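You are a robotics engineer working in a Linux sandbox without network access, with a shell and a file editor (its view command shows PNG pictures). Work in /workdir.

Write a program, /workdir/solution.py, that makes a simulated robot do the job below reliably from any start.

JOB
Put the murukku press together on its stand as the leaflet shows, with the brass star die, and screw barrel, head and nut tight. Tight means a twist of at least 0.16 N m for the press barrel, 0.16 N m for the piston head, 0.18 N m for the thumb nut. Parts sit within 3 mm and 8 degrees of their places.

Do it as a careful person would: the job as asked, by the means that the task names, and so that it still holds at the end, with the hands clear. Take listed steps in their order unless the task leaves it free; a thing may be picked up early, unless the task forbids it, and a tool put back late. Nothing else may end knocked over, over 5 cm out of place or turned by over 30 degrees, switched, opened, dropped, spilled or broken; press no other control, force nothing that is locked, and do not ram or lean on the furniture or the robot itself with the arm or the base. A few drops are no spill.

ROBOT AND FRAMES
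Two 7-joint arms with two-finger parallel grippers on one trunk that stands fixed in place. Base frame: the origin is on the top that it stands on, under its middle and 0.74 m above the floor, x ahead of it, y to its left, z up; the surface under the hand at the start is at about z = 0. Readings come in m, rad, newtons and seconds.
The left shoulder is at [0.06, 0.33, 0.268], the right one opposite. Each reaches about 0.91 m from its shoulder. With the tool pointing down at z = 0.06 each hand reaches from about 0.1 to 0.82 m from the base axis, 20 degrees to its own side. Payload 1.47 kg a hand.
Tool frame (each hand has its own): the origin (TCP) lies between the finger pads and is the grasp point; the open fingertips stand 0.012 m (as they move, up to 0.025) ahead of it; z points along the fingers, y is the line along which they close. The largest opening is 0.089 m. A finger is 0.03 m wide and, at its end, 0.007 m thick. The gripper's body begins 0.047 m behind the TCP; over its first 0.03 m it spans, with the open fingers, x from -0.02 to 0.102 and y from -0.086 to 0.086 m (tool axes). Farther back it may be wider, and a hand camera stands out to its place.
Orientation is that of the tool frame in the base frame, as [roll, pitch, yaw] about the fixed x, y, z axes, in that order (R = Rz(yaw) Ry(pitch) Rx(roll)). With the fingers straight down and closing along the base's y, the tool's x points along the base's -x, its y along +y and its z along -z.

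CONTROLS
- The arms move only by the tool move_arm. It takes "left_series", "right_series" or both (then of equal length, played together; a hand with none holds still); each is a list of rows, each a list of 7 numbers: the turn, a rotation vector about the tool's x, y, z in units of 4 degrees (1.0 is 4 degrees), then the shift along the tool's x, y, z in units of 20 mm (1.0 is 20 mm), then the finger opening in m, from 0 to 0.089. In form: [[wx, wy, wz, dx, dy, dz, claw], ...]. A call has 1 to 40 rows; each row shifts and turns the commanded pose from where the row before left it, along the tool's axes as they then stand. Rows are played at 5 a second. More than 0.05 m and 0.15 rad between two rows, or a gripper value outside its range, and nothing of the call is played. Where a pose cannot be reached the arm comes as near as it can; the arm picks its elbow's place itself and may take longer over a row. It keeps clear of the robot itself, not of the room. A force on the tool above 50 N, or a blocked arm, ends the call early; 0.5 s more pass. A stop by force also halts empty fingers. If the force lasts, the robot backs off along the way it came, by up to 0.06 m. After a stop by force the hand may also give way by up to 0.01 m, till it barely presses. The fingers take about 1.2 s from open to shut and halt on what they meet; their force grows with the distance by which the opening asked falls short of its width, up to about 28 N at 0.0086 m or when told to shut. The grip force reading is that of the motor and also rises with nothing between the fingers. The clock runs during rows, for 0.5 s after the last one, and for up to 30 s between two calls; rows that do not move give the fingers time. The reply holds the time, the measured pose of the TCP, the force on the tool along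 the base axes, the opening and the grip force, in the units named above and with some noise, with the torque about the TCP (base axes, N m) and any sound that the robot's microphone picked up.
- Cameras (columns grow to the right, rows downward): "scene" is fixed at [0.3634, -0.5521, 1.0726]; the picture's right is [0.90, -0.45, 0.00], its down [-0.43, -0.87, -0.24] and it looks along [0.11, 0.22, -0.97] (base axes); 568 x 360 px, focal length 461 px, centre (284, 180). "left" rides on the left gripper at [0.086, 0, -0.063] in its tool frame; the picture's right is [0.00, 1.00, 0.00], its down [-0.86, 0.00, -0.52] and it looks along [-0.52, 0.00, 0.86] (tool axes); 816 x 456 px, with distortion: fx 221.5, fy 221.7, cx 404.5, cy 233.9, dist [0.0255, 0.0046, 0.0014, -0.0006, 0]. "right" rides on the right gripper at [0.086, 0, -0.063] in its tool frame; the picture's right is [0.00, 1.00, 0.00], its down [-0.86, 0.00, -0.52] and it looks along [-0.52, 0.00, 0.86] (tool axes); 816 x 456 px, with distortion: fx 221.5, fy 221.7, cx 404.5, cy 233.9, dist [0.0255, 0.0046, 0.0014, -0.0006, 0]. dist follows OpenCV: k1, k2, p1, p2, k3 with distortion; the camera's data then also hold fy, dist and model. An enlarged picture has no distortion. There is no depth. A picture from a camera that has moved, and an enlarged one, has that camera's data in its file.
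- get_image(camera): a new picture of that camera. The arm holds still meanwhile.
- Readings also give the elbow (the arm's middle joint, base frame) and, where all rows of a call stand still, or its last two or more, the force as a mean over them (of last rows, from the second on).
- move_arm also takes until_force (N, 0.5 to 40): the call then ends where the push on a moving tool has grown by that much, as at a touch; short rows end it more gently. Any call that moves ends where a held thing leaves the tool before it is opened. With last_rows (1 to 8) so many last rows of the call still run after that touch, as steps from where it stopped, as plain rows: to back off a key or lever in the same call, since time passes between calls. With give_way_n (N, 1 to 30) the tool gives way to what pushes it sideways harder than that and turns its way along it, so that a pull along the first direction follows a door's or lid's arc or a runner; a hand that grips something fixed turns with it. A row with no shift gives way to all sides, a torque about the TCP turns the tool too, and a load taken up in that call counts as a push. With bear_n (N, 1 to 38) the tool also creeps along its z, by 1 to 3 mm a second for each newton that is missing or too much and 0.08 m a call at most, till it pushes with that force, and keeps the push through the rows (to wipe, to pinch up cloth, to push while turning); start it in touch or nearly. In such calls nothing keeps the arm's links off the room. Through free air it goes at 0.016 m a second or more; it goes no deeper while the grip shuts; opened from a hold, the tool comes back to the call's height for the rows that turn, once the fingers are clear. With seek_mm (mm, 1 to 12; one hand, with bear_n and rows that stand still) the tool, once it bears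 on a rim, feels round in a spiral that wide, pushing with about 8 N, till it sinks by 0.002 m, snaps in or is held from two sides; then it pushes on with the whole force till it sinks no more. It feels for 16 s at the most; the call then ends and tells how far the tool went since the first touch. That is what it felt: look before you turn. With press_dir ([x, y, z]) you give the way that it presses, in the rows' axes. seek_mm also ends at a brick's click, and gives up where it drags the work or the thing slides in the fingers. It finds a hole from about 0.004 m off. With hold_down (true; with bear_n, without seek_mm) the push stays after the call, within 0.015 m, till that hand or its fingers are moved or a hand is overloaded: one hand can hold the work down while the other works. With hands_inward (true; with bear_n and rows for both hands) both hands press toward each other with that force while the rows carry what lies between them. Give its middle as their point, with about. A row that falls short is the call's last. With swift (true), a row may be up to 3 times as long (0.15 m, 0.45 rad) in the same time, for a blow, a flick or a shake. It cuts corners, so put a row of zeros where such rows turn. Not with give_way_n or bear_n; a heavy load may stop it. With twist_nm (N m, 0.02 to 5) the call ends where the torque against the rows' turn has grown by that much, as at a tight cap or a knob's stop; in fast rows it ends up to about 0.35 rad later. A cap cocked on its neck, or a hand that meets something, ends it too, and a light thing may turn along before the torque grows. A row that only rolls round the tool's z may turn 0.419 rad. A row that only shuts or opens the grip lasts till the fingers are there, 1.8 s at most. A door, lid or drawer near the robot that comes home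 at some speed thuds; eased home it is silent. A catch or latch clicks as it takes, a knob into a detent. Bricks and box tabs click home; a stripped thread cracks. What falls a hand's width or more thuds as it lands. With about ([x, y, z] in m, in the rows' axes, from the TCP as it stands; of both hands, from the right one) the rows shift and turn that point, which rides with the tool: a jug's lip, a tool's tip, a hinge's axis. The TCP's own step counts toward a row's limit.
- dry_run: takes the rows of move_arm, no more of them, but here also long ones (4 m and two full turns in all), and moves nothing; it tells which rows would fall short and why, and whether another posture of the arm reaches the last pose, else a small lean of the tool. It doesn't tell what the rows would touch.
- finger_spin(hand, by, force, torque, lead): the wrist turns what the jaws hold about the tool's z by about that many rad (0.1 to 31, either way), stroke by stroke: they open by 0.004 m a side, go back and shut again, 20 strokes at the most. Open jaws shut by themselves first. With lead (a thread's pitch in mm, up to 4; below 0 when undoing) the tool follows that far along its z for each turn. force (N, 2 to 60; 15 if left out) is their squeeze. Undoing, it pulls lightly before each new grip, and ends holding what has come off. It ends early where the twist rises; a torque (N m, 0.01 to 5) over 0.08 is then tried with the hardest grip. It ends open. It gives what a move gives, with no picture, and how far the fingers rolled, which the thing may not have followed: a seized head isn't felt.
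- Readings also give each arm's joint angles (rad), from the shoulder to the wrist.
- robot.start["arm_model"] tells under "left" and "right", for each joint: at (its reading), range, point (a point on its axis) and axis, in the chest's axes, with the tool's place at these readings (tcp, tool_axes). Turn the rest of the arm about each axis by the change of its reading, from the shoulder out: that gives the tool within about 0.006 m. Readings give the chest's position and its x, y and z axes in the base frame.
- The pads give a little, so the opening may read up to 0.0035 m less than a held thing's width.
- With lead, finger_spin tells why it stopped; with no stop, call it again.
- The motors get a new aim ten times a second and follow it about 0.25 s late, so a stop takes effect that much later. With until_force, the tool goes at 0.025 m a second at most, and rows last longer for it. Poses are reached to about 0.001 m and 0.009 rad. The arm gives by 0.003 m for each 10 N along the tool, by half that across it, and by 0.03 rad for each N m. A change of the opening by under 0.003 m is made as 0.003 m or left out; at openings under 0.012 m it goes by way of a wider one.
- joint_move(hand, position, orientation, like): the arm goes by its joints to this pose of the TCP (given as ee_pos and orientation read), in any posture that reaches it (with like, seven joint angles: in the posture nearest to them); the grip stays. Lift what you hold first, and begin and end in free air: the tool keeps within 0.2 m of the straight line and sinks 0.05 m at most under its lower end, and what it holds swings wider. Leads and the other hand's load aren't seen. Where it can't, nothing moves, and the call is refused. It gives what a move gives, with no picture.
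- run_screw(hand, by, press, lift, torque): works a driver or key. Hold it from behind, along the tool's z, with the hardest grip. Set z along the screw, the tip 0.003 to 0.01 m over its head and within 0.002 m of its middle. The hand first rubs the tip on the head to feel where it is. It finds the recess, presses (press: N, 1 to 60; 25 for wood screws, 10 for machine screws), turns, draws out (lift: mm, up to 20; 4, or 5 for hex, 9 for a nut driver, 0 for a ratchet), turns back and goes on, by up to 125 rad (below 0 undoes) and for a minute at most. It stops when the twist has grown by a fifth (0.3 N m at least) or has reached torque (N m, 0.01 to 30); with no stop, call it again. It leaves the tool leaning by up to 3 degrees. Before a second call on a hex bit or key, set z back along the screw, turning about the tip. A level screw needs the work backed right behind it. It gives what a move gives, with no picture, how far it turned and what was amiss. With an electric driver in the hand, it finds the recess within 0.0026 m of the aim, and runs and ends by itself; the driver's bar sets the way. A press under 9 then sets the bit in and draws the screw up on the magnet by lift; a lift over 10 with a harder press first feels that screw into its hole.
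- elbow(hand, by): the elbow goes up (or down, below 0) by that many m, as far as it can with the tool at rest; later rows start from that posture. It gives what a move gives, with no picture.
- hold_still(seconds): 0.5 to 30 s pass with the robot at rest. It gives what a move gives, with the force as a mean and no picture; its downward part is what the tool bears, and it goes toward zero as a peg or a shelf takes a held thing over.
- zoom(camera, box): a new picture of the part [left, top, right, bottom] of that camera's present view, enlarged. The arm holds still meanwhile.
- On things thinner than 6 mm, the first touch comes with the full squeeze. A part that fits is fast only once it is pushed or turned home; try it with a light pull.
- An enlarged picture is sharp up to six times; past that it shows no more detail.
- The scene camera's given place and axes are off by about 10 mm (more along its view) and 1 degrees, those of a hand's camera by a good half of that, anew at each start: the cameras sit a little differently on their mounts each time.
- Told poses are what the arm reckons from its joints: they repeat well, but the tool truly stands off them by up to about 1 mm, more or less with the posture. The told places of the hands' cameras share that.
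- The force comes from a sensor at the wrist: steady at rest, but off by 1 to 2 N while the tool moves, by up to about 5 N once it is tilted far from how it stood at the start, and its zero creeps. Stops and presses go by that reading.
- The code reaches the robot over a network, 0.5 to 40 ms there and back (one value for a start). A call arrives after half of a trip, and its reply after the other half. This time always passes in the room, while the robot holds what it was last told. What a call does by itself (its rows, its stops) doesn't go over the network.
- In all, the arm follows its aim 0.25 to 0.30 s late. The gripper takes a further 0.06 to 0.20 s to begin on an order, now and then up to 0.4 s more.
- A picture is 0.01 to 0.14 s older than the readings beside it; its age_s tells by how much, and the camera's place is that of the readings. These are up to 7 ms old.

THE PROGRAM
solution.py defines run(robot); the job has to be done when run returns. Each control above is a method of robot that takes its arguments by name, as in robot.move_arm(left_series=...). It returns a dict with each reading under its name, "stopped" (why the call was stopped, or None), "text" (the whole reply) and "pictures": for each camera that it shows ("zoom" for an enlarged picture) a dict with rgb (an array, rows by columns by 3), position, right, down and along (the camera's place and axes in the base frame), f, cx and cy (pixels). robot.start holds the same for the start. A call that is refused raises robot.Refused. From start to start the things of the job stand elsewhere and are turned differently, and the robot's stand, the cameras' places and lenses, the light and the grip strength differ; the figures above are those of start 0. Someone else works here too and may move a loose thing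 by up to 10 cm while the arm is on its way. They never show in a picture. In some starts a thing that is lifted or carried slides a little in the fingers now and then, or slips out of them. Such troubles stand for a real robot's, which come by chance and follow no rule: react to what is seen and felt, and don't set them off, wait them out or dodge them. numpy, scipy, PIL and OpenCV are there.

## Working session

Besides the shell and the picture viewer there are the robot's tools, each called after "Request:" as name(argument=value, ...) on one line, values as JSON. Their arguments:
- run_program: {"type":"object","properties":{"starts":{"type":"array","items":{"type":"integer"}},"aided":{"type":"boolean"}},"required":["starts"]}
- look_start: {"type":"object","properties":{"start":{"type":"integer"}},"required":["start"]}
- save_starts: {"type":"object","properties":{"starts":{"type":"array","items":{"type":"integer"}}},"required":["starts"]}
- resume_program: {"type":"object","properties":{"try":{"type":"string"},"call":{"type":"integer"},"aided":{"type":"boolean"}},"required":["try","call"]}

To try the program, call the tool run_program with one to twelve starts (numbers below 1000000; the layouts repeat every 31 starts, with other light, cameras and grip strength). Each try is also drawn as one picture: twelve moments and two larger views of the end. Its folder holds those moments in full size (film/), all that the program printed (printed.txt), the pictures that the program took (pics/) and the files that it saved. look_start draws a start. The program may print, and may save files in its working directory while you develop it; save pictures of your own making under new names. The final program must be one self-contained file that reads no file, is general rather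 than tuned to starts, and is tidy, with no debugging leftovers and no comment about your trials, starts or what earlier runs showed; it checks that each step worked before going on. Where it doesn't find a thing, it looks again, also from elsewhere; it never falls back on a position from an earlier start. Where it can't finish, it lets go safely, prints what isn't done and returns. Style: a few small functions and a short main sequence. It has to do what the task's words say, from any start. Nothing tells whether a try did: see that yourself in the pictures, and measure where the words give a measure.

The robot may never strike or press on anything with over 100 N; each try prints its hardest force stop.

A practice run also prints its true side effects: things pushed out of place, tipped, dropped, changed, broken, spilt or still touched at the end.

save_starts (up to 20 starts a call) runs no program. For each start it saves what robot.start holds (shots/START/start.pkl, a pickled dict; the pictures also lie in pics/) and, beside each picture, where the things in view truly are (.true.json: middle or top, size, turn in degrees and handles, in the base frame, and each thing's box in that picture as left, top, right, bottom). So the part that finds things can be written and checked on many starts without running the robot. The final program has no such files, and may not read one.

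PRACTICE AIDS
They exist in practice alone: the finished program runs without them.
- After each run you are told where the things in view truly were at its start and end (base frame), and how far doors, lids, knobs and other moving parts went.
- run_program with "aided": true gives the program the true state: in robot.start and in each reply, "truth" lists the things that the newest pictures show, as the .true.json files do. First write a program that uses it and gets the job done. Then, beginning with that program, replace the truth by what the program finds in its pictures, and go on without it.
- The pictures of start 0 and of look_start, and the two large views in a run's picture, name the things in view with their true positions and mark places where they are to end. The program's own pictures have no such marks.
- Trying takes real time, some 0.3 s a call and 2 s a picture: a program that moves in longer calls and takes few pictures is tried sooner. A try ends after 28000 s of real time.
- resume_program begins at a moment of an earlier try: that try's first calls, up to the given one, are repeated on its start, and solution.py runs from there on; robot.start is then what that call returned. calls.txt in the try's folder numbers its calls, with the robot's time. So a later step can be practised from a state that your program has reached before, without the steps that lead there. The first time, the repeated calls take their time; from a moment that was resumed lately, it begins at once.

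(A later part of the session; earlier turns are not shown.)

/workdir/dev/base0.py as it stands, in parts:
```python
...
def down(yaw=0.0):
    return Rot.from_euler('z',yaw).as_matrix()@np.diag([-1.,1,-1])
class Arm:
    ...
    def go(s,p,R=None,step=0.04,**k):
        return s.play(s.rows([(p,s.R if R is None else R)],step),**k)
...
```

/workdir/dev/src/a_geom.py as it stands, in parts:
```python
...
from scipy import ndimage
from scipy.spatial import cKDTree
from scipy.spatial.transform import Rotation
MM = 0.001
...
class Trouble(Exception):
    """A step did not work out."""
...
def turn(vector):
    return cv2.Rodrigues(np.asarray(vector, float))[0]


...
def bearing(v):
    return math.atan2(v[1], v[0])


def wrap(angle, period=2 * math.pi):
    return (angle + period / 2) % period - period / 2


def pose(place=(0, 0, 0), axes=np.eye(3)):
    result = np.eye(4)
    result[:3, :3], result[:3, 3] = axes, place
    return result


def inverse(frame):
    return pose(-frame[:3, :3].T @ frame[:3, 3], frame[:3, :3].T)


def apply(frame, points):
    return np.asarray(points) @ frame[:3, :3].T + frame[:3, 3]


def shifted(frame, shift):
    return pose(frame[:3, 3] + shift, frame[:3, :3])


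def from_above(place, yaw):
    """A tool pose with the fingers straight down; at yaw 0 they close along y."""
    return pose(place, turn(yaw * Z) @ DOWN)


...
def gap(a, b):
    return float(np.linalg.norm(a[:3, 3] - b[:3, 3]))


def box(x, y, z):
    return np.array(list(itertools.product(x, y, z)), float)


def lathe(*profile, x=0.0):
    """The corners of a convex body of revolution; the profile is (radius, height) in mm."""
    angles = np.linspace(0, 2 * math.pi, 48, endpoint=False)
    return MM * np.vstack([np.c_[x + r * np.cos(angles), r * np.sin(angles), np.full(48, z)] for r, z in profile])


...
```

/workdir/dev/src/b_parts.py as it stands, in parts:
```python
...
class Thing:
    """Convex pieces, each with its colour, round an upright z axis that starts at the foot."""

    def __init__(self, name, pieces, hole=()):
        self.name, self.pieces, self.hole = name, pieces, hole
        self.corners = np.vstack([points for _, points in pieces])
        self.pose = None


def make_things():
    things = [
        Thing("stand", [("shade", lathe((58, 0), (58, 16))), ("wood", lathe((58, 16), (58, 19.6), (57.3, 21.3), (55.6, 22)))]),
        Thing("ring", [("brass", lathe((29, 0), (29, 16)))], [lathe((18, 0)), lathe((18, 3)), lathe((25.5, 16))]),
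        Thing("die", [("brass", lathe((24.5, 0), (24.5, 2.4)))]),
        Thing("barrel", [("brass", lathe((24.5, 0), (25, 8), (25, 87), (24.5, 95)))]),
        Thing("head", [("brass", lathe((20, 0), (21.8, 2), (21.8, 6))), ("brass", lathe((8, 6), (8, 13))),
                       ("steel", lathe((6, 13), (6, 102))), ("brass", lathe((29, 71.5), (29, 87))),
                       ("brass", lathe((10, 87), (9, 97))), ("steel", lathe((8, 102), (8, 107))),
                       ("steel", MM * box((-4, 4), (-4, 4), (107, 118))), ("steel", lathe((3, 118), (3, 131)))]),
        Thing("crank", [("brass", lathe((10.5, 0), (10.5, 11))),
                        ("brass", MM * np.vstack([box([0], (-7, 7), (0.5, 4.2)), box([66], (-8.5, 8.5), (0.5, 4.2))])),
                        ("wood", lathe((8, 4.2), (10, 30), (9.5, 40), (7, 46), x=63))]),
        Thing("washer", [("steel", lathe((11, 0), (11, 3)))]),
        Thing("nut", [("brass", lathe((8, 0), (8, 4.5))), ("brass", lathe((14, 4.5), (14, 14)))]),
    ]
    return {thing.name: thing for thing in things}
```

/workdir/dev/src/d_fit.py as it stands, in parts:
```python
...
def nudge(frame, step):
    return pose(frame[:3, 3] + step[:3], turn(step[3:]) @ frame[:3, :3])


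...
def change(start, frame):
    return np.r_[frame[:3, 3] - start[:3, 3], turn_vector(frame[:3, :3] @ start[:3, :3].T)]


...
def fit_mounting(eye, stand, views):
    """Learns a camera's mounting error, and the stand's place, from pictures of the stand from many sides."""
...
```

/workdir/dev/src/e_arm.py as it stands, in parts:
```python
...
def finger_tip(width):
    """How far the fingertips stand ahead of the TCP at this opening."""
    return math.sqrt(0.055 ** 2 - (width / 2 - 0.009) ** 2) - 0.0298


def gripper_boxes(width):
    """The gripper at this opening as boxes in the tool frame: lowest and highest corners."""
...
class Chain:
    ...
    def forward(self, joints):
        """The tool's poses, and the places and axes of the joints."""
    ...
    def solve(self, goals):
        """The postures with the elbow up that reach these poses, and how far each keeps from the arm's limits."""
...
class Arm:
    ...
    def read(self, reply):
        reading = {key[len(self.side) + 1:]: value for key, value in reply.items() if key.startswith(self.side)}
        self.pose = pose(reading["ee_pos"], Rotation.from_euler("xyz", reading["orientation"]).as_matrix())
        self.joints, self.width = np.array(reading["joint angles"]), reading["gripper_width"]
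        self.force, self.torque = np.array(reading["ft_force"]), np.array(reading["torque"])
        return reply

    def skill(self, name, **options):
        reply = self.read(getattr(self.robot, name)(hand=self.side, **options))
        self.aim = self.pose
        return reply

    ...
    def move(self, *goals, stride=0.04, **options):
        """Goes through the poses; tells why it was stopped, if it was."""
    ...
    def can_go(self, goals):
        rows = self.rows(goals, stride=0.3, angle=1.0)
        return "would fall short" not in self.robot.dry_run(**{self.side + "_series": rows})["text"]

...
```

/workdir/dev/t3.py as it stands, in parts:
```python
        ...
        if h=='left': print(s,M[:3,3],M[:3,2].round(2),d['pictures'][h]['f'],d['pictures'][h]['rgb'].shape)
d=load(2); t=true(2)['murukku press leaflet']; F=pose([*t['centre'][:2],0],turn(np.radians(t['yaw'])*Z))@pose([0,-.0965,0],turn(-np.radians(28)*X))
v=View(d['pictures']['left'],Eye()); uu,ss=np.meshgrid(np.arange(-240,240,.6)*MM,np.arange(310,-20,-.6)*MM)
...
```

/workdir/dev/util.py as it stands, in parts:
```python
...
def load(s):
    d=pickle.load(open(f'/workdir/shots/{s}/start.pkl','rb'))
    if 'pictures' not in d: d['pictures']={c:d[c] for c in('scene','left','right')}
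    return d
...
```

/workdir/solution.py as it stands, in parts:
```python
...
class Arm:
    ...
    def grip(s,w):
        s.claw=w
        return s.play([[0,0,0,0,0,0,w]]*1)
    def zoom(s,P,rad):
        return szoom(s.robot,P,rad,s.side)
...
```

View /workdir/dev/a.png

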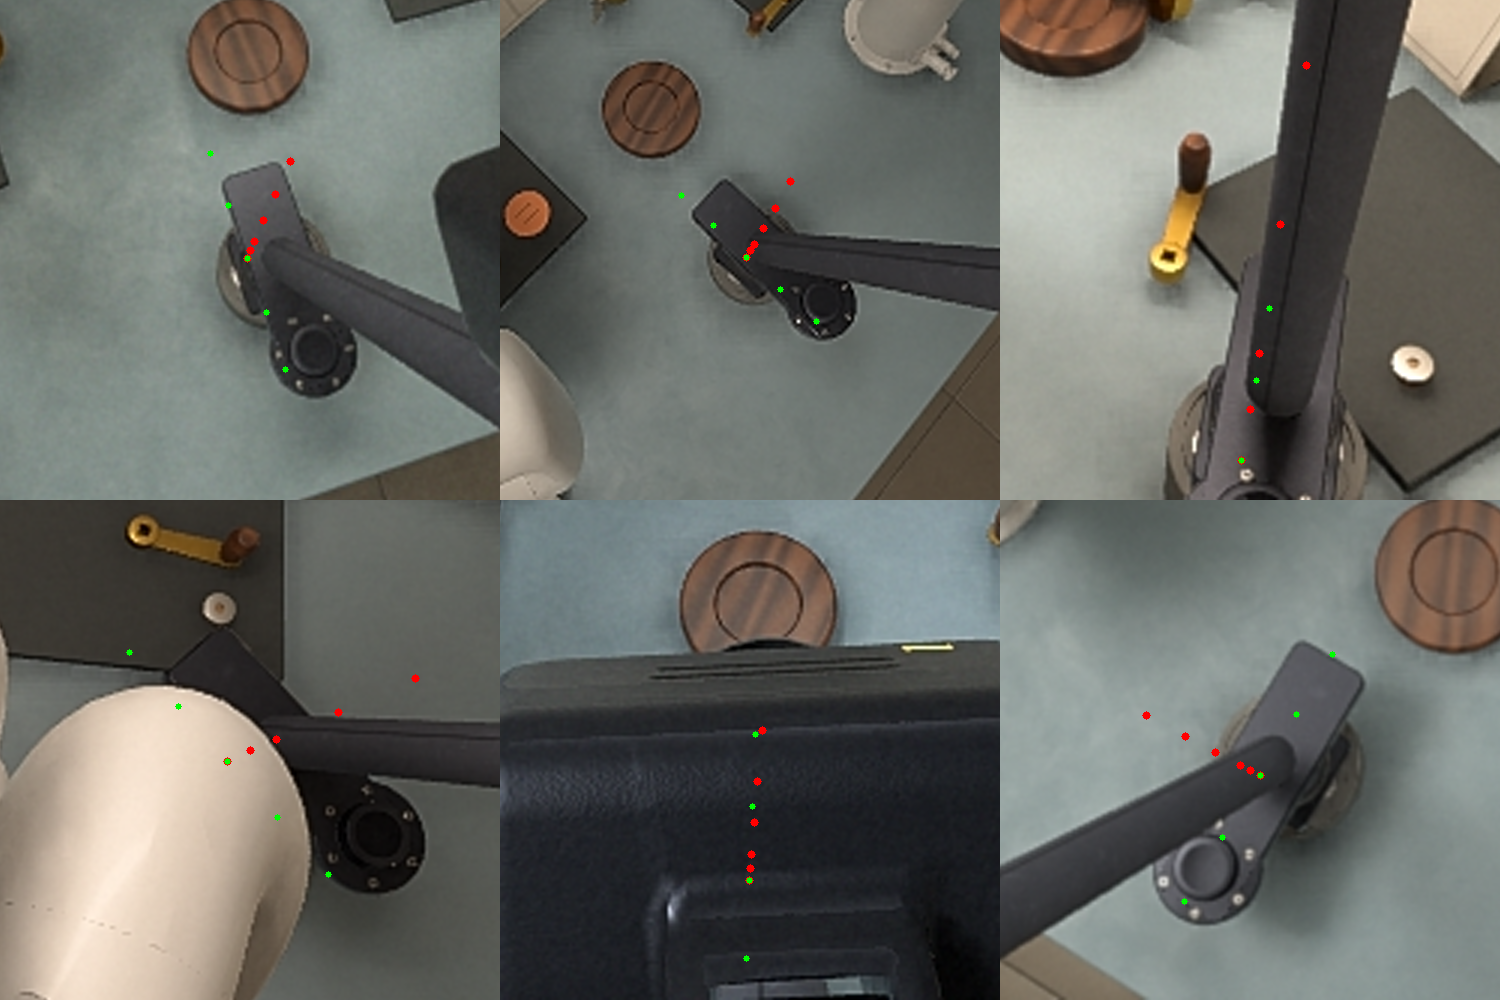

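```bash
cd /workdir; python - <<'E'
p='/workdir/dev/src/a_geom.py'
s=open(p).read()
s=s.replace("from scipy.spatial import cKDTree","from scipy.spatial import ConvexHull, cKDTree")
s+='''

def skin(corners, spacing):
    """Points scattered over the surface of a convex body."""
    faces = corners[ConvexHull(corners).simplices]
    areas = np.linalg.norm(np.cross(faces[:, 1] - faces[:, 0], faces[:, 2] - faces[:, 0]), axis=1) / 2
    chance, count = np.random.default_rng(0), int(areas.sum() / spacing ** 2)
    chosen = faces[chance.choice(len(faces), count, p=areas / areas.sum())]
    return np.vstack([corners, (chance.dirichlet(np.ones(3), count)[..., None] * chosen).sum(1)])


def box_distance(points, boxes):
    """The least distance from any of the points to any of the boxes; below 0 inside."""
    beyond = np.maximum(boxes[:, 0] - points[:, None], points[:, None] - boxes[:, 1])
    distances = np.linalg.norm(np.maximum(beyond, 0), axis=2) + np.minimum(beyond.max(2), 0)
    return distances.min(initial=1.0)
'''
open(p,'w').write(s)
p='/workdir/dev/src/b_parts.py'
s=open(p).read()
s=s.replace('''    """Convex pieces, each with its colour, round an upright z axis that starts at the foot."""

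    def __init__(self, name, pieces, hole=()):
        self.name, self.pieces, self.hole = name, pieces, hole
        self.corners = np.vstack([points for _, points in pieces])
        self.pose = None
''','''    """Convex pieces, each with its colour, round an upright z axis that starts at the foot.

    A waist is a round stretch to take it by: its x, its lowest and highest z and its width, in mm.
    """

    def __init__(self, name, pieces, waists=(), hole=()):
        self.name, self.pieces, self.waists, self.hole = name, pieces, MM * np.array(waists), hole
        self.corners = np.vstack([points for _, points in pieces])
        self.skin = np.vstack([skin(points, 3.5 * MM) for _, points in pieces])
        self.middle = (self.corners.min(0) + self.corners.max(0)) / 2
        self.radius = np.linalg.norm(self.corners - self.middle, axis=1).max()
        self.height = self.corners[:, 2].max()
        self.pose = None

    @property
    def centre(self):
        return apply(self.pose, self.middle)
''')
i=s.index('def make_things')
s=s[:i]+'''def make_things():
    arm = MM * np.vstack([box([0], (-7, 7), (0.5, 4.2)), box([66], (-8.5, 8.5), (0.5, 4.2))])
    things = [
        Thing("stand", [("shade", lathe((58, 0), (58, 16))),
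                        ("wood", lathe((58, 16), (58, 19.6), (57.3, 21.3), (55.6, 22)))]),
        Thing("ring", [("brass", lathe((29, 0), (29, 16)))], [(0, 7, 16, 58)],
              [lathe((18, 0)), lathe((18, 3)), lathe((25.5, 16))]),
        Thing("die", [("brass", lathe((24.5, 0), (24.5, 2.4)))], [(0, -1, 2.4, 49)]),
        Thing("barrel", [("brass", lathe((24.5, 0), (25, 8), (25, 87), (24.5, 95)))], [(0, 70, 86, 50)]),
        Thing("head", [("brass", lathe((20, 0), (21.8, 2), (21.8, 6))), ("brass", lathe((8, 6), (8, 13))),
                       ("steel", lathe((6, 13), (6, 102))), ("brass", lathe((29, 71.5), (29, 87))),
                       ("brass", lathe((10, 87), (9, 97))), ("steel", lathe((8, 102), (8, 107))),
                       ("steel", MM * box((-4, 4), (-4, 4), (107, 118))), ("steel", lathe((3, 118), (3, 131)))],
              [(0, 71.5, 87, 58)]),
        Thing("crank", [("brass", lathe((10.5, 0), (10.5, 11))), ("brass", arm),
                        ("wood", lathe((8, 4.2), (10, 30), (9.5, 40), (7, 46), x=63))],
              [(0, 2, 11, 21), (63, 22, 40, 20)]),
        Thing("washer", [("steel", lathe((11, 0), (11, 3)))], [(0, -1, 3, 22)]),
        Thing("nut", [("brass", lathe((8, 0), (8, 4.5))), ("brass", lathe((14, 4.5), (14, 14)))], [(0, 4.5, 14, 28)]),
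        Thing("steel die", [("steel", lathe((24.5, 0), (24.5, 2.4)))]),
        Thing("copper die", [("wood", lathe((24.5, 0), (24.5, 2.4)))]),
    ]
    return {thing.name: thing for thing in things}
'''
open(p,'w').write(s)
E
cat > dev/src/f_world.py <<'E'


# ---------------------------------------------------------------- the room and the ways through it

FAR = 0.04
MAST = [lathe((52, 0), (52, 90)), MM * box((-140, 85), (-28, 28), (80, 125)),
        MM * np.vstack([box((-25, 25), (-22, 22), [120]), box((-250, -200), (-22, 22), [900])])]


class World:
    """All that is known of the workplace."""

    def __init__(self, robot):
        self.things = make_things()
        self.arms = [Arm(robot, side) for side in ("left", "right")]
        columns = [lathe((66, 0), (66, 300)) + arm.chain.shoulder * (1, 1, 0) for arm in self.arms]
        self.robot_parts = MAST + columns
        self.fixed = np.vstack([skin(corners, 0.012) for corners in self.robot_parts])
        self.boards = np.zeros((0, 3))
        self.walls = np.zeros((0, 4))
        self.leaflet = None

    def other(self, arm):
        return self.arms[arm is self.arms[0]]

    def located(self, but=()):
        return [thing for thing in self.things.values() if thing.pose is not None and thing not in but]

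    def obstacles(self, but=()):
        return np.vstack([self.fixed, self.boards] + [apply(thing.pose, thing.skin) for thing in self.located(but)])

    def inside_walls(self, points):
        return (points @ self.walls[:, :3].T + self.walls[:, 3]).min(-1, initial=1.0)

    def clearance(self, frames, boxes, points, corners=None):
        """The least distance of the boxes, carried through these poses, to the points, the table and the walls."""
        if corners is None:
            corners = np.vstack([box(*limits.T) for limits in boxes])
        low, high, least = boxes[:, 0].min(0) - FAR, boxes[:, 1].max(0) + FAR, FAR
        for frame in frames:
            local, placed = apply(inverse(frame), points), apply(frame, corners)
            near = local[((local > low) & (local < high)).all(1)]
            least = min(least, box_distance(near, boxes), placed[:, 2].min(), self.inside_walls(placed).min() - 0.02)
        return least

    def reaches(self, arm, frames):
        """For each tool pose, whether the arm gets there at ease, clear of walls, leaflet and the other arm."""
        joints, room = arm.chain.solve(np.array(frames))
        limbs, other = arm.chain.limbs(joints), self.other(arm)
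        taken = np.vstack([other.chain.limbs(other.joints[None])[0],
                           np.linspace(other.pose[:3, 3], apply(other.pose, -0.3 * Z), 6)])
        wrists = np.array([apply(frame, np.outer((0.1, 0.2, 0.3), -Z)) for frame in frames])
        clear = cKDTree(taken).query(np.concatenate([limbs, wrists], 1))[0].min(1) > 0.15
        clear &= self.inside_walls(limbs[:, 3:]).min(1) > 0.08
        if self.leaflet is not None:
            clear &= cKDTree(apply(self.leaflet.pose, self.leaflet.skin)).query(limbs)[0].min(1) > 0.08
        return clear & (room > JOINT_ROOM)


def between(start, goal, stride=0.02):
    step = change(start, goal)
    count = max(1, math.ceil(max(np.linalg.norm(step[:3]) / stride, np.linalg.norm(step[3:]) / (6 * stride))))
    return [nudge(start, step * (index + 1) / count) for index in range(count)]


def routes(arm, goal):
    """Ways to the goal, the lowest first: up, across with the wrist turning the way that its joint allows, down."""
    start, end = arm.aim, arm.chain.solve(goal[None])[0][0]
    count = 2 + int(max(np.abs(end - arm.joints).max() / 0.35, gap(start, goal) / 0.08))
    arc = arm.chain.forward(np.linspace(arm.joints, end, count))[0]
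    line = np.linspace(start[:3, 3], goal[:3, 3], count)
    for height in (0.0, 0.1, 0.14, 0.18, 0.22, 0.27, 0.32, 0.38, 0.44):
        if height == 0 or height > line[:, 2].min():
            for bend in (0.0, 1.0, -1.0):
                places = line + bend * (arc[:, :3, 3] - line) * (1, 1, 0)
                places[:, 2] = np.maximum(places[:, 2], height)
                axes = [start[:3, :3], *arc[1:-1, :3, :3], goal[:3, :3]]
                yield [pose(*stop) for stop in zip(places, axes)] + [goal]


def route_is_free(world, arm, route, margin):
    frames = [frame for pair in zip([arm.aim] + route, route) for frame in between(*pair)]
    points = world.obstacles(but=[arm.load])
    bodies = [(np.eye(4), gripper_boxes(max(arm.width, arm.claw)), None)]
    if arm.load:
        bounds = np.array([(corners.min(0), corners.max(0)) for _, corners in arm.load.pieces])
        bodies.append((arm.hold, bounds, arm.load.corners))
    for offset, boxes, corners in bodies:
        at_ends = world.clearance([arm.aim @ offset, route[-1] @ offset], boxes, points, corners)
        for frame in frames[::-1]:
            near_end = min(gap(frame, arm.aim), gap(frame, route[-1])) < 2 * margin
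            needed = min(margin, at_ends - 2 * MM) if near_end else margin
            if world.clearance([frame @ offset], boxes, points, corners) < needed:
                return False
    return True


def travel(world, arm, goal, margin=0.015):
    """Moves the hand, with what it holds, to a pose in free air."""
    for route in routes(arm, goal):
        if route_is_free(world, arm, route, margin) and arm.can_go(route):
            arm.go(*route, stride=0.03 if arm.load else 0.045)
            return
    raise Trouble(f"no free way for the {arm.side} arm")
E
```

```text
(no output)
```

```bash
cd /workdir; cat > dev/src/h_grasp.py <<'E'


# ---------------------------------------------------------------- taking things up and setting them down

YAWS = np.radians(np.arange(0, 360, 15))
STANDOFF = 0.07


class Grasp:
    """A way to hold a thing: the tool's pose in the thing's frame, the width there, the opening to come with."""

    def __init__(self, tool, width, cost=0.0):
        self.tool, self.width, self.cost = tool, width, cost
        self.opening = min(OPEN, width + 0.016)


def backed(frame, distance):
    return shifted(frame, -distance * frame[:3, 2])


def top_grasps(thing):
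    _, low, _, width = thing.waists[0]
    yaws = (0, math.pi) if thing.name == "crank" else YAWS
    return [Grasp(from_above((0, 0, low + finger_tip(width)), yaw), width) for yaw in yaws]


def slanted_grasps(thing):
    """Grasps across a waist, from every side from which the hand comes down no flatter than 60 degrees."""
    grasps = []
    for (x, low, high, width), yaw, pitch in itertools.product(thing.waists, YAWS, np.radians(range(-180, 180, 10))):
        axes = turn(yaw * Z) @ turn(pitch * Y) @ DOWN
        _, across, along = thing.pose[2, :3] @ axes
        if along < -0.5:
            for depth in MM * np.array([10, 6, 3, 0]):
                place = np.array([x, 0, (low + high) / 2]) + (depth - finger_tip(width)) * axes[:, 2]
                cost = math.acos(-along) ** 2 + 3 * across ** 2 + 0.8 * (1 - depth / 0.01) ** 2
                grasps.append(Grasp(pose(place, axes), width, cost))
    return grasps


def fits_round(thing, grasp):
    """Whether the hand touches the thing with its pads alone."""
    return box_distance(apply(inverse(grasp.tool), thing.skin), gripper_boxes(grasp.width + 4 * MM)) > 0.5 * MM


def room_at(world, frame, grasp, points):
    """The hand's clearance as it comes to, or leaves, a thing that has this pose."""
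    tool = frame @ grasp.tool
    way = [backed(tool, distance) for distance in (0, 0.02, 0.045, STANDOFF)]
    return min(world.clearance(way, gripper_boxes(grasp.opening), points),
               world.clearance(way[:1], gripper_boxes(grasp.width), points))


def reachable(world, arm, tools):
    return world.reaches(arm, tools) & world.reaches(arm, [backed(tool, STANDOFF) for tool in tools])


def free_spots(world, thing):
    """Bare places on the table with room round them, those on the way to the stand first."""
    points = world.obstacles(but=[thing])
    room = cKDTree(points[:, :2]).query(world.bare[:, :2])[0]
    spots = world.bare[room > thing.radius / 2 + 0.04]
    detour = sum(np.linalg.norm(spots - end.centre * (1, 1, 0), axis=1) for end in (thing, world.things["stand"]))
    order, chosen = np.argsort(detour - 2 * np.minimum(room[room > thing.radius / 2 + 0.04], 0.12)), []
    for spot in spots[order]:
        if all(np.linalg.norm(spot - other) > 0.05 for other in chosen):
            chosen.append(spot)
    return chosen[:25]


def plan_setting_up(world, thing):
    """An arm, a grasp and a pose on the table with which to set a thing upright."""
    points, spots = world.obstacles(but=[thing]), free_spots(world, thing)
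    options = []
    grasps = [grasp for grasp in slanted_grasps(thing) if grasp.tool[2, 2] < -0.3]
    for arm in world.arms:
        fine = reachable(world, arm, [thing.pose @ grasp.tool for grasp in grasps])
        options += [(grasp.cost + math.acos(-grasp.tool[2, 2]) ** 2, arm, grasp) for grasp, ok in zip(grasps, fine) if ok]
    for _, arm, grasp in sorted(options, key=lambda option: option[0]):
        if fits_round(thing, grasp) and room_at(world, thing.pose, grasp, points) > 2 * MM:
            ends = [pose(spot, turn(yaw * Z)) for spot in spots for yaw in YAWS[::2]]
            tools = [end @ grasp.tool for end in ends]
            for end, ok in zip(ends, reachable(world, arm, tools)):
                if ok and room_at(world, end, grasp, points) > 8 * MM:
                    return arm, grasp, end
    raise Trouble(f"no way to set the {thing.name} upright")


def pick(world, arm, thing, grasp):
    arm.claw = grasp.opening
    travel(world, arm, backed(thing.pose @ grasp.tool, STANDOFF))
    last_look(world, arm, thing)
    tool = thing.pose @ grasp.tool
    arm.go(backed(tool, 0.04))
    if arm.move(tool, stride=0.004, until_force=6):
        arm.go(backed(tool, STANDOFF))
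        raise Trouble(f"the fingers met something on their way to the {thing.name}")
    arm.grip(SHUT)
    if not -4.5 * MM < arm.width - grasp.width < 2 * MM:
        arm.grip(grasp.opening)
        arm.go(backed(tool, STANDOFF))
        raise Trouble(f"the fingers missed the {thing.name}")
    arm.load, arm.hold = thing, inverse(grasp.tool)
    arm.go(shifted(tool, 0.04 * Z), stride=0.01)


def lower(arm, tool, force=4.0, beyond=0.006):
    """Lowers the hand till what it holds touches; tells how far above the tool pose that was."""
    if not arm.move(shifted(tool, 0.005 * Z), stride=0.004, until_force=force):
        arm.move(shifted(tool, -beyond * Z), stride=0.001, until_force=force)
    return arm.pose[2, 3] - tool[2, 3]


def release(arm, opening):
    thing, arm.load = arm.load, None
    thing.pose = arm.pose @ arm.hold
    arm.grip(opening)
    arm.go(backed(arm.aim, STANDOFF), stride=0.015)


def set_up(world, thing):
    arm, grasp, end = plan_setting_up(world, thing)
    pick(world, arm, thing, grasp)
    travel(world, arm, shifted(end @ inverse(arm.hold), 0.03 * Z))
    look_in_hand(world, arm)
    arm.go(shifted(end @ inverse(arm.hold), 0.02 * Z))
    lower(arm, end @ inverse(arm.hold))
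    release(arm, grasp.opening)
E
cat > dev/spy.py <<'E'


# ---- development harness
import builtins, time as _time, pickle as _pickle
np.set_printoptions(precision=4, suppress=True, linewidth=200)
_log = open('log.txt', 'w')
def log(*a):
    builtins.print(*a, file=_log); _log.flush()
def print(*a):
    log('PRINT', *a); builtins.print(*a)
NAMES = {'stand':'press stand','ring':'die ring','die':'star die','barrel':'press barrel','head':'piston head','crank':'crank','washer':'washer','nut':'thumb nut','steel die':'sev die','copper die':'ribbon die','leaflet':'murukku press leaflet'}
TRUTH = {}
class Spy:
    def __init__(s, robot):
        s._r, s.start, s.Refused, s.n = robot, robot.start, robot.Refused, 0
        s.pics = 0
        for t in robot.start.get('truth', []): TRUTH[t['name']] = t
    def __getattr__(s, name):
        def call(**k):
            t0 = _time.time(); s.n += 1
            try: r = getattr(s._r, name)(**k)
            except s._r.Refused as e:
                log('  #%d %s REFUSED %s' % (s.n, name, e)); raise
            for t in r.get('truth', []): TRUTH[t['name']] = t
            side = k.get('hand') or k.get('camera') or ('left' if 'left_series' in k else 'right' if 'right_series' in k else None)
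            opts = {a: (len(b) if 'series' in a else np.round(b, 4).tolist() if isinstance(b, (float, list)) else b) for a, b in k.items() if a not in ('hand', 'camera')}
            extra = [l for l in r['text'].split('\n') if l and not l.startswith(('left_', 'right_', 'chest', 'time', 'truth'))]
            if name in ('zoom', 'get_image'):
                s.pics += 1; log('  #%d %s %s pic%d' % (s.n, name, side, s.pics))
            elif name == 'dry_run':
                if 'would fall short' in r['text']: log('  #%d dry %s %.300s' % (s.n, side, r['text'].replace('\n', ' ')))
            else:
                side = side or getattr(s, 'last', 'right'); s.last = side
                o = r[side + '_orientation']; R = Rotation.from_euler('xyz', o).as_matrix()
                log('  #%d %s %s %s t=%.0f p=%s tilt=%.1f yaw=%.0f f=%s tq=%s w=%.4f q=%s %s' % (s.n, name[:6], side[0], opts, r['time'], np.array(r[side + '_ee_pos']), np.degrees(np.arccos(min(1, -R[2, 2]))), np.degrees(np.arctan2(-R[1, 1] * 0 - R[0, 1], R[1, 1])), np.round(r[side + '_ft_force'], 1), np.round(r[side + '_torque'], 2), r[side + '_gripper_width'], np.round(r[side + '_joint angles'], 1), ' | '.join(e for e in extra if 'joints allow' not in e)[:600]))
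            return r
        return call
def tell(*names):
    for n in names:
        t = TRUTH.get(NAMES.get(n, n))
        if t: log('   TRUTH', n, t['centre'], 'yaw', t['yaw'], 'tilt', t['tilt'], t['foot_top_z'], {k: v for k, v in t.items() if k not in ('name', 'centre', 'yaw', 'tilt', 'foot_top_z', 'size', 'box')} or '')
E
cat > dev/build.py <<'E'
import sys,glob,os
# usage: build.py letters [extra files...]
letters=sys.argv[1]
out=''.join(open(f).read() for f in sorted(glob.glob('/workdir/dev/src/*.py')) if letters=='all' or os.path.basename(f)[0] in letters)
for f in sys.argv[2:]: out+=open('/workdir/dev/'+f).read()
compile(out,'solution.py','exec')
open('/workdir/solution.py','w').write(out); print(len(out.split('\n')),'lines')
E
cat > dev/x0.py <<'E'


def truth_world(robot):
    world = World(robot)
    robot.get_image(camera='scene')
    for name, thing in world.things.items():
        t = TRUTH[NAMES[name]]
        thing.pose = pose(t['centre'], turn(math.radians(t['yaw']) * Z)) @ pose(-thing.middle)
    pts = []
    for b in ('die board', 'crank board'):
        t = TRUTH[b]; xs, ys = [np.linspace(-v / 2, v / 2, 41) for v in t['size'][:2]]
        pts.append(apply(pose(t['centre'][:2] + [0], turn(math.radians(t['yaw']) * Z)), box(xs, ys, [0.012])))
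    world.boards = np.vstack(pts)
    t = TRUTH['murukku press leaflet']
    world.leaflet = Thing('leaflet', [('paper', MM * np.vstack([box((-210, 210), (-96.5, 96.5), [0]), box((-210, 210), (45, 96.5), [265])]))])
    world.leaflet.pose = pose(t['centre'][:2] + [0], turn(math.radians(t['yaw']) * Z))
    world.leaflet.skin = skin(world.leaflet.corners, 0.012)
    world.fixed = np.vstack([world.fixed, apply(world.leaflet.pose, world.leaflet.skin)])
    n = -world.leaflet.pose[:3, 1]
    world.walls = np.array([[*n, -n @ apply(world.leaflet.pose, [0, 0.12, 0])]])
    world.bare = apply(world.leaflet.pose, box(np.arange(-0.5, 0.5, 0.01), np.arange(-0.5, -0.1, 0.01), [0]))
    return world

def orbit(world, arm, thing, yaws, height=0.13):
    views = []
    for yaw in yaws:
        c = thing.centre
        travel(world, arm, from_above((c[0], c[1], height), bearing(c - arm.chain.shoulder) + math.pi + yaw))
        views.append(arm.zoom(c, thing.radius + 0.02))
    return views

def calibrate(world, arm):
    stand = world.things['stand']; c = stand.centre; views = []
    for yaw, off, h in ((-1.6, 0.03, 0.16), (-0.6, -0.03, 0.1), (0.6, 0.04, 0.18), (1.6, -0.04, 0.1)):
        travel(world, arm, from_above((c[0] + off, c[1] + abs(off) - 0.04, h), bearing(c - arm.chain.shoulder) + math.pi + yaw))
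        views.append(arm.zoom(c, 0.09))
    m = fit_mounting(arm.eye, stand, views)
    log('calib', m, change(np.eye(4), arm.eye.error), stand.pose[:3, 3]); tell('stand')

def lying(world, arm, thing):
    views = orbit(world, arm, thing, (-0.9, 0.9)); c = thing.centre; best = (0, None)
    tilt = math.radians(TRUTH[NAMES[thing.name]]['tilt'])
    for az in np.radians(np.arange(0, 360, 20)):
        start = pose(c, turn(az * Z) @ turn(tilt * Y)) @ pose(-thing.middle)
        frame, match = fit(thing, start, views, others=world.located([thing]))
        if match > best[0]: best = (match, frame)
    thing.pose = best[1]
    log('lying', thing.name, best[0], thing.centre, thing.pose[:3, 2]); tell(thing.name)

def last_look(world, arm, thing): pass
def look_in_hand(world, arm): arm.zoom(apply(arm.pose @ arm.hold, arm.load.middle), 0.07)

def from_truth(world, robot, name):
    robot.get_image(camera='scene'); tell(name)
    thing = world.things[name]; t = TRUTH[NAMES[name]]
    thing.pose = pose(t['centre'], turn(math.radians(t['yaw']) * Z)) @ pose(-thing.middle)

def take(world, arm, thing):
    points = world.obstacles([thing]); grasps = top_grasps(thing)
    ok = reachable(world, arm, [thing.pose @ g.tool for g in grasps])
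    out = bearing(thing.centre - arm.chain.shoulder) + math.pi
    g = max((g for g, o in zip(grasps, ok) if o), key=lambda g: min(room_at(world, thing.pose, g, points), 0.006) - 0.001 * abs(wrap(bearing((thing.pose @ g.tool)[:3, 1]) - math.pi / 2 - out)))
    pick(world, arm, thing, g); return g

def over(world, arm, z, rel=0.0):
    s = world.things['stand'].pose[:3, 3]
    tool = from_above((s[0], s[1], z - arm.hold[2, 3] * -1), bearing(s - arm.chain.shoulder) + math.pi + rel)
    travel(world, arm, shifted(tool, 0.03 * Z)); return tool
E
cat > dev/x1.py <<'E'

def run(robot):
    robot = Spy(robot)
    world = truth_world(robot); L, R = world.arms; T = world.things
    L.go(shifted(L.aim, 0.08 * Z), from_above((0.3, 0.2, 0.55), 0))
    calibrate(world, R)
    lying(world, R, T['head']); lying(world, R, T['barrel'])
    for name in ('ring', 'die'):
        T[name].pose, m = fit(T[name], T[name].pose, orbit(world, R, T[name], (-0.9, 0.9)), LEVEL); log(name, m, T[name].pose[:3, 3]); tell(name)
    g = take(world, R, T['ring']); tool = over(world, R, 0.017); log('ring', lower(R, tool)); release(R, g.opening)
    robot.get_image(camera='scene'); tell('ring', 'stand')
    g = take(world, R, T['die']); tool = over(world, R, 0.034); log('die', lower(R, tool, 3)); look_in_hand(world, R); release(R, g.opening)
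    R.zoom(T['ring'].centre, 0.05); tell('ring', 'die')
    set_up(world, T['barrel']); R.zoom(T['barrel'].centre, 0.08); tell('barrel'); log(T['barrel'].centre)
    T['barrel'].pose, m = fit(T['barrel'], pose(T['barrel'].pose[:3, 3] * (1, 1, 0)), orbit(world, R, T['barrel'], (-0.9, 0.9), 0.18), RESTING); log(m, T['barrel'].centre)
    set_up(world, T['head']); R.zoom(T['head'].centre, 0.08); tell('head'); log(T['head'].centre)
    T['head'].pose, m = fit(T['head'], pose(T['head'].pose[:3, 3] * (1, 1, 0)), orbit(world, R, T['head'], (-0.9, 0.9), 0.2), RESTING); log(m, T['head'].centre)
    g = take(world, R, T['barrel']); tool = over(world, R, 0.033); log('barrel', lower(R, tool, 4, 0.012))
    R.zoom(T['ring'].centre, 0.08); tell('ring', 'barrel', 'stand')
    R.skill('finger_spin', by=12, force=20, torque=0.22, lead=2.0)
    R.zoom(T['ring'].centre, 0.08); tell('ring', 'barrel', 'stand')
    _pickle.dump({n: t.pose for n, t in T.items()}, open('state.pkl', 'wb'))
E
python dev/build.py abcdefh spy.py x0.py x1.py
```

```text
916 lines
```

Request:
run_program(starts=[28], aided=true)

```text
start 28: the program crashed; ended at 0 s after 1 calls; force stops 0; side effects: none; picture: runs/011_start28/film.png
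truly, at the start (base frame, m): press stand middle [0.416, -0.15, 0.011], turned -102.0 degrees; die ring middle [0.297, 0.003, 0.02], turned -178.0 degrees; star die middle [0.152, 0.039, 0.022], turned -53.0 degrees; crank middle [0.741, -0.429, 0.023], turned -155.0 degrees; washer middle [0.636, -0.41, 0.023], turned -45.0 degrees; press barrel middle [0.265, 0.115, 0.037], turned -125.0 degrees; piston head middle [0.591, -0.251, 0.04], turned 43.0 degrees; thumb nut middle [0.645, -0.331, 0.019], turned -148.0 degrees; murukku press leaflet middle [0.57, 0.046, 0.133], turned -44.0 degrees; crank board middle [0.633, -0.329, 0.011], turned -45.0 degrees; ribbon die middle [0.2, -0.025, 0.022], turned -53.0 degrees; die board middle [0.192, 0.069, 0.011], turned -53.0 degrees
truly, at the end (base frame, m): press stand middle [0.416, -0.15, 0.011], turned -102.0 degrees; die ring middle [0.297, 0.003, 0.02], turned -178.0 degrees; star die middle [0.152, 0.039, 0.022], turned -53.0 degrees; crank middle [0.741, -0.429, 0.023], turned -155.0 degrees; washer middle [0.636, -0.41, 0.023], turned -45.0 degrees; press barrel middle [0.265, 0.115, 0.037], turned -125.0 degrees; piston head middle [0.591, -0.251, 0.04], turned 43.0 degrees; thumb nut middle [0.645, -0.331, 0.019], turned -148.0 degrees; murukku press leaflet middle [0.57, 0.046, 0.133], turned -44.0 degrees; crank board middle [0.633, -0.329, 0.011], turned -45.0 degrees; ribbon die middle [0.2, -0.025, 0.022], turned -53.0 degrees; die board middle [0.192, 0.069, 0.011], turned -53.0 degrees
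Traceback (most recent call last):
  File "solution.py", line 897, in run
    world = truth_world(robot); L, R = world.arms; T = world.things
  File "solution.py", line 832, in truth_world
    t = TRUTH[NAMES[name]]
        ~~~~~^^^^^^^^^^^^^
KeyError: 'sev die'
```

```bash
cd /workdir; sed -i 's/        t = TRUTH\[NAMES\[name\]\]\n        thing.pose/XX/' dev/x0.py; python - <<'E'
p='/workdir/dev/x0.py'
s=open(p).read()
s=s.replace("""        t = TRUTH[NAMES[name]]
        thing.pose = pose(t['centre'], turn(math.radians(t['yaw']) * Z)) @ pose(-thing.middle)
    pts""","""        t = TRUTH.get(NAMES[name])
        if t: thing.pose = pose(t['centre'], turn(math.radians(t['yaw']) * Z)) @ pose(-thing.middle)
    pts""")
open(p,'w').write(s)
E
python dev/build.py abcdefh spy.py x0.py x1.py
```

```text
916 lines
```

Request:
run_program(starts=[28], aided=true)

```text
start 28: the program crashed; ended at 89 s after 59 calls; force stops 0; side effects: none; picture: runs/012_start28/film.png
truly, at the start (base frame, m): press stand middle [0.416, -0.15, 0.011], turned -102.0 degrees; die ring middle [0.297, 0.003, 0.02], turned -178.0 degrees; star die middle [0.152, 0.039, 0.022], turned -53.0 degrees; crank middle [0.741, -0.429, 0.023], turned -155.0 degrees; washer middle [0.636, -0.41, 0.023], turned -45.0 degrees; press barrel middle [0.265, 0.115, 0.037], turned -125.0 degrees; piston head middle [0.591, -0.251, 0.04], turned 43.0 degrees; thumb nut middle [0.645, -0.331, 0.019], turned -148.0 degrees; murukku press leaflet middle [0.57, 0.046, 0.133], turned -44.0 degrees; crank board middle [0.633, -0.329, 0.011], turned -45.0 degrees; ribbon die middle [0.2, -0.025, 0.022], turned -53.0 degrees; die board middle [0.192, 0.069, 0.011], turned -53.0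 degrees
truly, at the end (base frame, m): press stand middle [0.416, -0.15, 0.011], turned -102.0 degrees; die ring middle [0.416, -0.15, 0.025], turned 147.0 degrees; star die middle [0.164, 0.035, 0.036], turned -106.0 degrees; crank middle [0.741, -0.429, 0.023], turned -155.0 degrees; washer middle [0.636, -0.41, 0.023], turned -45.0 degrees; press barrel middle [0.258, 0.114, 0.037], turned -154.0 degrees; piston head middle [0.591, -0.251, 0.04], turned 43.0 degrees; thumb nut middle [0.645, -0.331, 0.019], turned -148.0 degrees; die board middle [0.185, 0.07, 0.011], turned -54.0 degrees; ribbon die middle [0.192, -0.024, 0.022], turned -55.0 degrees; sev die middle [0.097, 0.106, 0.022], turned -55.0 degrees; murukku press leaflet middle [0.57, 0.046, 0.133], turned -44.0 degrees
Traceback (most recent call last):
  File "solution.py", line 905, in run
    g = take(world, R, T['die']); tool = over(world, R, 0.034); log('die', lower(R, tool, 3)); look_in_hand(world, R); release(R, g.opening)
  File "solution.py", line 888, in take
    pick(world, arm, thing, g); return g
    ~~~~^^^^^^^^^^^^^^^^^^^^^^
  File "solution.py", line 758, in pick
    raise Trouble(f"the fingers missed the {thing.name}")
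<run_path>.Trouble: the fingers missed the die
```

```bash
cd /workdir; cut -c1-260 runs/012_start28/log.txt
```

```text
  #1 get_image scene pic1
  #2 move_a l {'left_series': 10} t=4 p=[0.301  0.2001 0.5493] tilt=0.1 yaw=-0 f=[ 0.  -0.3  0.2] tq=[0.04 0.01 0.  ] w=0.0887 q=[ 0.4 -0.4  0.1  1.4  0.   2.1 -2.7] 
  #4 move_a r {'right_series': 22} t=8 p=[ 0.4463 -0.1597  0.16  ] tilt=0.2 yaw=115 f=[-0.1  0.2  0.1] tq=[-0.04 -0.02  0.  ] w=0.0887 q=[-0.5 -0.1  0.9  2.3  0.1  0.9  1.5] 
  #5 zoom right pic2
  #7 move_a r {'right_series': 11} t=11 p=[ 0.3862 -0.1607  0.0997] tilt=0.1 yaw=172 f=[-0.1  0.   0. ] tq=[-0.01 -0.01  0.  ] w=0.0887 q=[-0.3 -0.2  0.8  2.6  0.2  0.7  0.5] 
  #8 zoom right pic3
  #10 move_a r {'right_series': 14} t=15 p=[ 0.4563 -0.1503  0.1799] tilt=0.1 yaw=-119 f=[0.  0.2 0.3] tq=[-0.04  0.    0.  ] w=0.0887 q=[-0.2 -0.1  0.6  2.2  0.   1.  -0.7] 
  #11 zoom right pic4
  #13 move_a r {'right_series': 11} t=18 p=[ 0.3763 -0.1503  0.1001] tilt=0.2 yaw=-62 f=[0.2 0.2 0. ] tq=[-0.02  0.03  0.  ] w=0.0887 q=[-0.1 -0.2  0.7  2.6  0.2  0.7 -1.7] 
  #14 zoom right pic5
calib 1.0 [-0.0007 -0.0062 -0.006   0.0003  0.0057  0.0005] [ 0.4164 -0.1499 -0.    ]
   TRUTH stand [0.416, -0.15, 0.011] yaw -102.0 tilt 0 [0.0, 0.022] 
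  #16 move_a r {'right_series': 26} t=24 p=[ 0.5915 -0.2513  0.1301] tilt=0.1 yaw=137 f=[0.2 0.2 0. ] tq=[-0.05  0.03  0.  ] w=0.0887 q=[-0.2  0.3  0.3  1.9 -0.1  0.9  1. ] 
  #17 zoom right pic6
  #19 move_a r {'right_series': 20} t=28 p=[ 0.5911 -0.2513  0.1303] tilt=0.1 yaw=-120 f=[0.2 0.3 0.1] tq=[-0.04  0.03  0.  ] w=0.0887 q=[-0.4  0.4  0.6  1.9 -0.3  0.9 -0.7] 
  #20 zoom right pic7
lying head 0.725752508361204 [ 0.5908 -0.2512  0.0413] [-0.7222 -0.6809  0.1217]
   TRUTH head [0.591, -0.251, 0.04] yaw 43.0 tilt 84 [0.004, 0.076] 
  #22 move_a r {'right_series': 16} t=34 p=[0.2658 0.1145 0.1302] tilt=0.2 yaw=-166 f=[0.1 0.6 0.2] tq=[-0.09  0.01  0.  ] w=0.0887 q=[ 0.3  0.3  0.9  2.1 -0.3  0.9  1.1] 
  #23 zoom right pic8
  #25 move_a r {'right_series': 20} t=39 p=[0.266  0.1146 0.1303] tilt=0.2 yaw=-63 f=[0.1 0.2 0.1] tq=[-0.03  0.03 -0.01] w=0.0887 q=[ 0.   0.4  1.2  2.1 -0.5  0.9 -0.5] 
  #26 zoom right pic9
lying barrel 0.89198606271777 [0.2649 0.1153 0.0381] [ 0.4769 -0.8789  0.0017]
   TRUTH barrel [0.265, 0.115, 0.037] yaw -125.0 tilt 90 [0.012, 0.062] 
  #28 move_a r {'right_series': 21} t=45 p=[0.2975 0.0025 0.1303] tilt=0.2 yaw=-177 f=[0.2 0.4 0. ] tq=[-0.06  0.03  0.  ] w=0.0887 q=[ 0.1 -0.1  0.9  2.4  0.1  0.8  0.8] 
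  #29 zoom right pic10
  #31 move_a r {'right_series': 17} t=49 p=[0.2977 0.0026 0.1304] tilt=0.3 yaw=-74 f=[0.2 0.4 0.1] tq=[-0.06  0.03  0.  ] w=0.0887 q=[ 0.2 -0.1  0.7  2.4  0.1  0.8 -1. ] 
  #32 zoom right pic11
ring 0.7603092783505154 [0.297  0.0032 0.0132]
   TRUTH ring [0.297, 0.003, 0.02] yaw -178.0 tilt 0 [0.012, 0.028] 
  #34 move_a r {'right_series': 14} t=52 p=[0.1527 0.0387 0.1304] tilt=0.1 yaw=-155 f=[0.3 0.3 0.1] tq=[-0.04  0.04  0.  ] w=0.0887 q=[ 0.2 -0.4  1.1  2.5  0.4  0.8  0.6] 
  #35 zoom right pic12
  #37 move_a r {'right_series': 17} t=56 p=[0.1524 0.0385 0.1307] tilt=0.1 yaw=-52 f=[0.1 0.4 0.1] tq=[-0.06  0.02  0.  ] w=0.0887 q=[ 0.6 -0.2  0.8  2.5  0.2  0.8 -1.1] 
  #38 zoom right pic13
die 0.9285714285714286 [0.1521 0.039  0.0226]
   TRUTH die [0.152, 0.039, 0.022] yaw -53.0 tilt 0 [0.021, 0.024] 
  #40 move_a r {'right_series': 11} t=60 p=[0.2978 0.0029 0.1122] tilt=0.2 yaw=-118 f=[0.3 0.2 0.1] tq=[-0.04  0.05  0.  ] w=0.0741 q=[ 0.3 -0.   0.7  2.4  0.   0.7 -0.1] 
  #41 move_a r {'right_series': 1} t=61 p=[0.2964 0.0029 0.0818] tilt=0.0 yaw=-118 f=[0.3 0.2 0.1] tq=[-0.03  0.05  0.  ] w=0.0741 q=[ 0.3  0.1  0.7  2.5 -0.1  0.6 -0.1] 
  #42 move_a r {'right_series': 10, 'until_force': 6} t=63 p=[0.298  0.0031 0.0418] tilt=0.1 yaw=-118 f=[0.4 0.3 0.3] tq=[-0.05  0.06  0.  ] w=0.0741 q=[ 0.2  0.2  0.7  2.5 -0.3  0.5  0.1] 
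  #43 move_a r {'right_series': 1} t=65 p=[0.2982 0.0032 0.042 ] tilt=0.1 yaw=-118 f=[0.3 0.2 0.4] tq=[-0.04  0.05  0.  ] w=0.0573 q=[ 0.2  0.2  0.7  2.5 -0.3  0.5  0.1] 
  #44 move_a r {'right_series': 5} t=67 p=[0.297  0.0026 0.0828] tilt=0.1 yaw=-118 f=[ 0.2  0.3 -1. ] tq=[-0.05  0.04 -0.01] w=0.0573 q=[ 0.2  0.1  0.8  2.5 -0.1  0.6 -0.1] 
  #46 move_a r {'right_series': 11} t=70 p=[ 0.4168 -0.1503  0.0765] tilt=0.1 yaw=-153 f=[ 0.4  0.2 -1.1] tq=[-0.04  0.07 -0.01] w=0.0573 q=[-0.   0.   0.5  2.5 -0.   0.6  0. ] 
  #47 move_a r {'right_series': 7, 'until_force': 4.0} t=72 p=[ 0.4168 -0.1502  0.0508] tilt=0.2 yaw=-153 f=[ 0.3  0.2 -1. ] tq=[-0.03  0.05  0.  ] w=0.0573 q=[-0.   0.1  0.5  2.5 -0.1  0.5  0.1] 
  #48 move_a r {'right_series': 11, 'until_force': 4.0} t=74 p=[ 0.4169 -0.1501  0.0472] tilt=0.1 yaw=-153 f=[0.5 0.6 0.3] tq=[-0.09  0.09 -0.01] w=0.0573 q=[-0.   0.1  0.5  2.5 -0.1  0.5  0.1] stopped in row 8 (right hand): the force on the tool changed by as
ring 0.0017652461702020103
  #49 move_a r {'right_series': 1} t=75 p=[ 0.4169 -0.1501  0.0471] tilt=0.1 yaw=-153 f=[0.4 0.2 0. ] tq=[-0.02  0.07  0.  ] w=0.0741 q=[-0.   0.1  0.5  2.5 -0.1  0.5  0.1] 
  #50 move_a r {'right_series': 5} t=76 p=[ 0.4171 -0.1497  0.1178] tilt=0.1 yaw=-153 f=[0.3 0.3 0.1] tq=[-0.05  0.03  0.  ] w=0.0741 q=[-0.  -0.1  0.5  2.5  0.   0.7 -0. ] 
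  #51 get_image scene pic14
   TRUTH ring [0.416, -0.15, 0.025] yaw 147.0 tilt 0 [0.017, 0.033] 
   TRUTH stand [0.416, -0.15, 0.011] yaw -102.0 tilt 0 [0.0, 0.022] 
  #53 move_a r {'right_series': 12} t=80 p=[0.1517 0.0388 0.1149] tilt=0.3 yaw=-105 f=[ 0.5  0.2 -0.3] tq=[-0.04  0.07  0.  ] w=0.0648 q=[ 0.5 -0.2  0.9  2.5  0.2  0.7 -0.1] 
  #54 move_a r {'right_series': 1} t=81 p=[0.1524 0.0391 0.0856] tilt=0.2 yaw=-105 f=[ 0.3  0.2 -0.1] tq=[-0.05  0.05  0.01] w=0.0648 q=[ 0.4 -0.1  0.9  2.6  0.1  0.6 -0.1] 
  #55 move_a r {'right_series': 10, 'until_force': 6} t=83 p=[0.1524 0.0392 0.0449] tilt=0.3 yaw=-105 f=[ 0.3  0.2 -0.2] tq=[-0.03  0.06  0.  ] w=0.0648 q=[ 0.4  0.1  0.9  2.6 -0.2  0.5  0.2] 
  #56 move_a r {'right_series': 1} t=85 p=[0.1621 0.0401 0.0543] tilt=1.7 yaw=-106 f=[ 8.9 -5.5 16.9] tq=[-0.39 -0.6  -0.06] w=0.0177 q=[ 0.4  0.1  0.9  2.6 -0.2  0.5  0.1] stopped in row 1 (right hand): the held thing left the tool; the commanded pose is now 
  #57 move_a r {'right_series': 1} t=88 p=[0.1637 0.0397 0.0568] tilt=2.3 yaw=-106 f=[0.3 0.2 0.1] tq=[-0.03  0.04 -0.01] w=0.0648 q=[ 0.4  0.1  0.9  2.6 -0.2  0.5  0.2] 
  #58 move_a r {'right_series': 2} t=88 p=[0.1555 0.0386 0.118 ] tilt=1.1 yaw=-105 f=[0.5 0.2 0. ] tq=[-0.03  0.07 -0.01] w=0.0648 q=[ 0.4 -0.2  0.9  2.5  0.2  0.7 -0.1] 
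  #59 move_a r {'right_series': 1} t=89 p=[0.1533 0.0389 0.1147] tilt=0.4 yaw=-104 f=[0.8 0.  0.2] tq=[-0.01  0.11  0.  ] w=0.0648 q=[ 0.4 -0.2  0.9  2.5  0.2  0.7 -0.2] 
```

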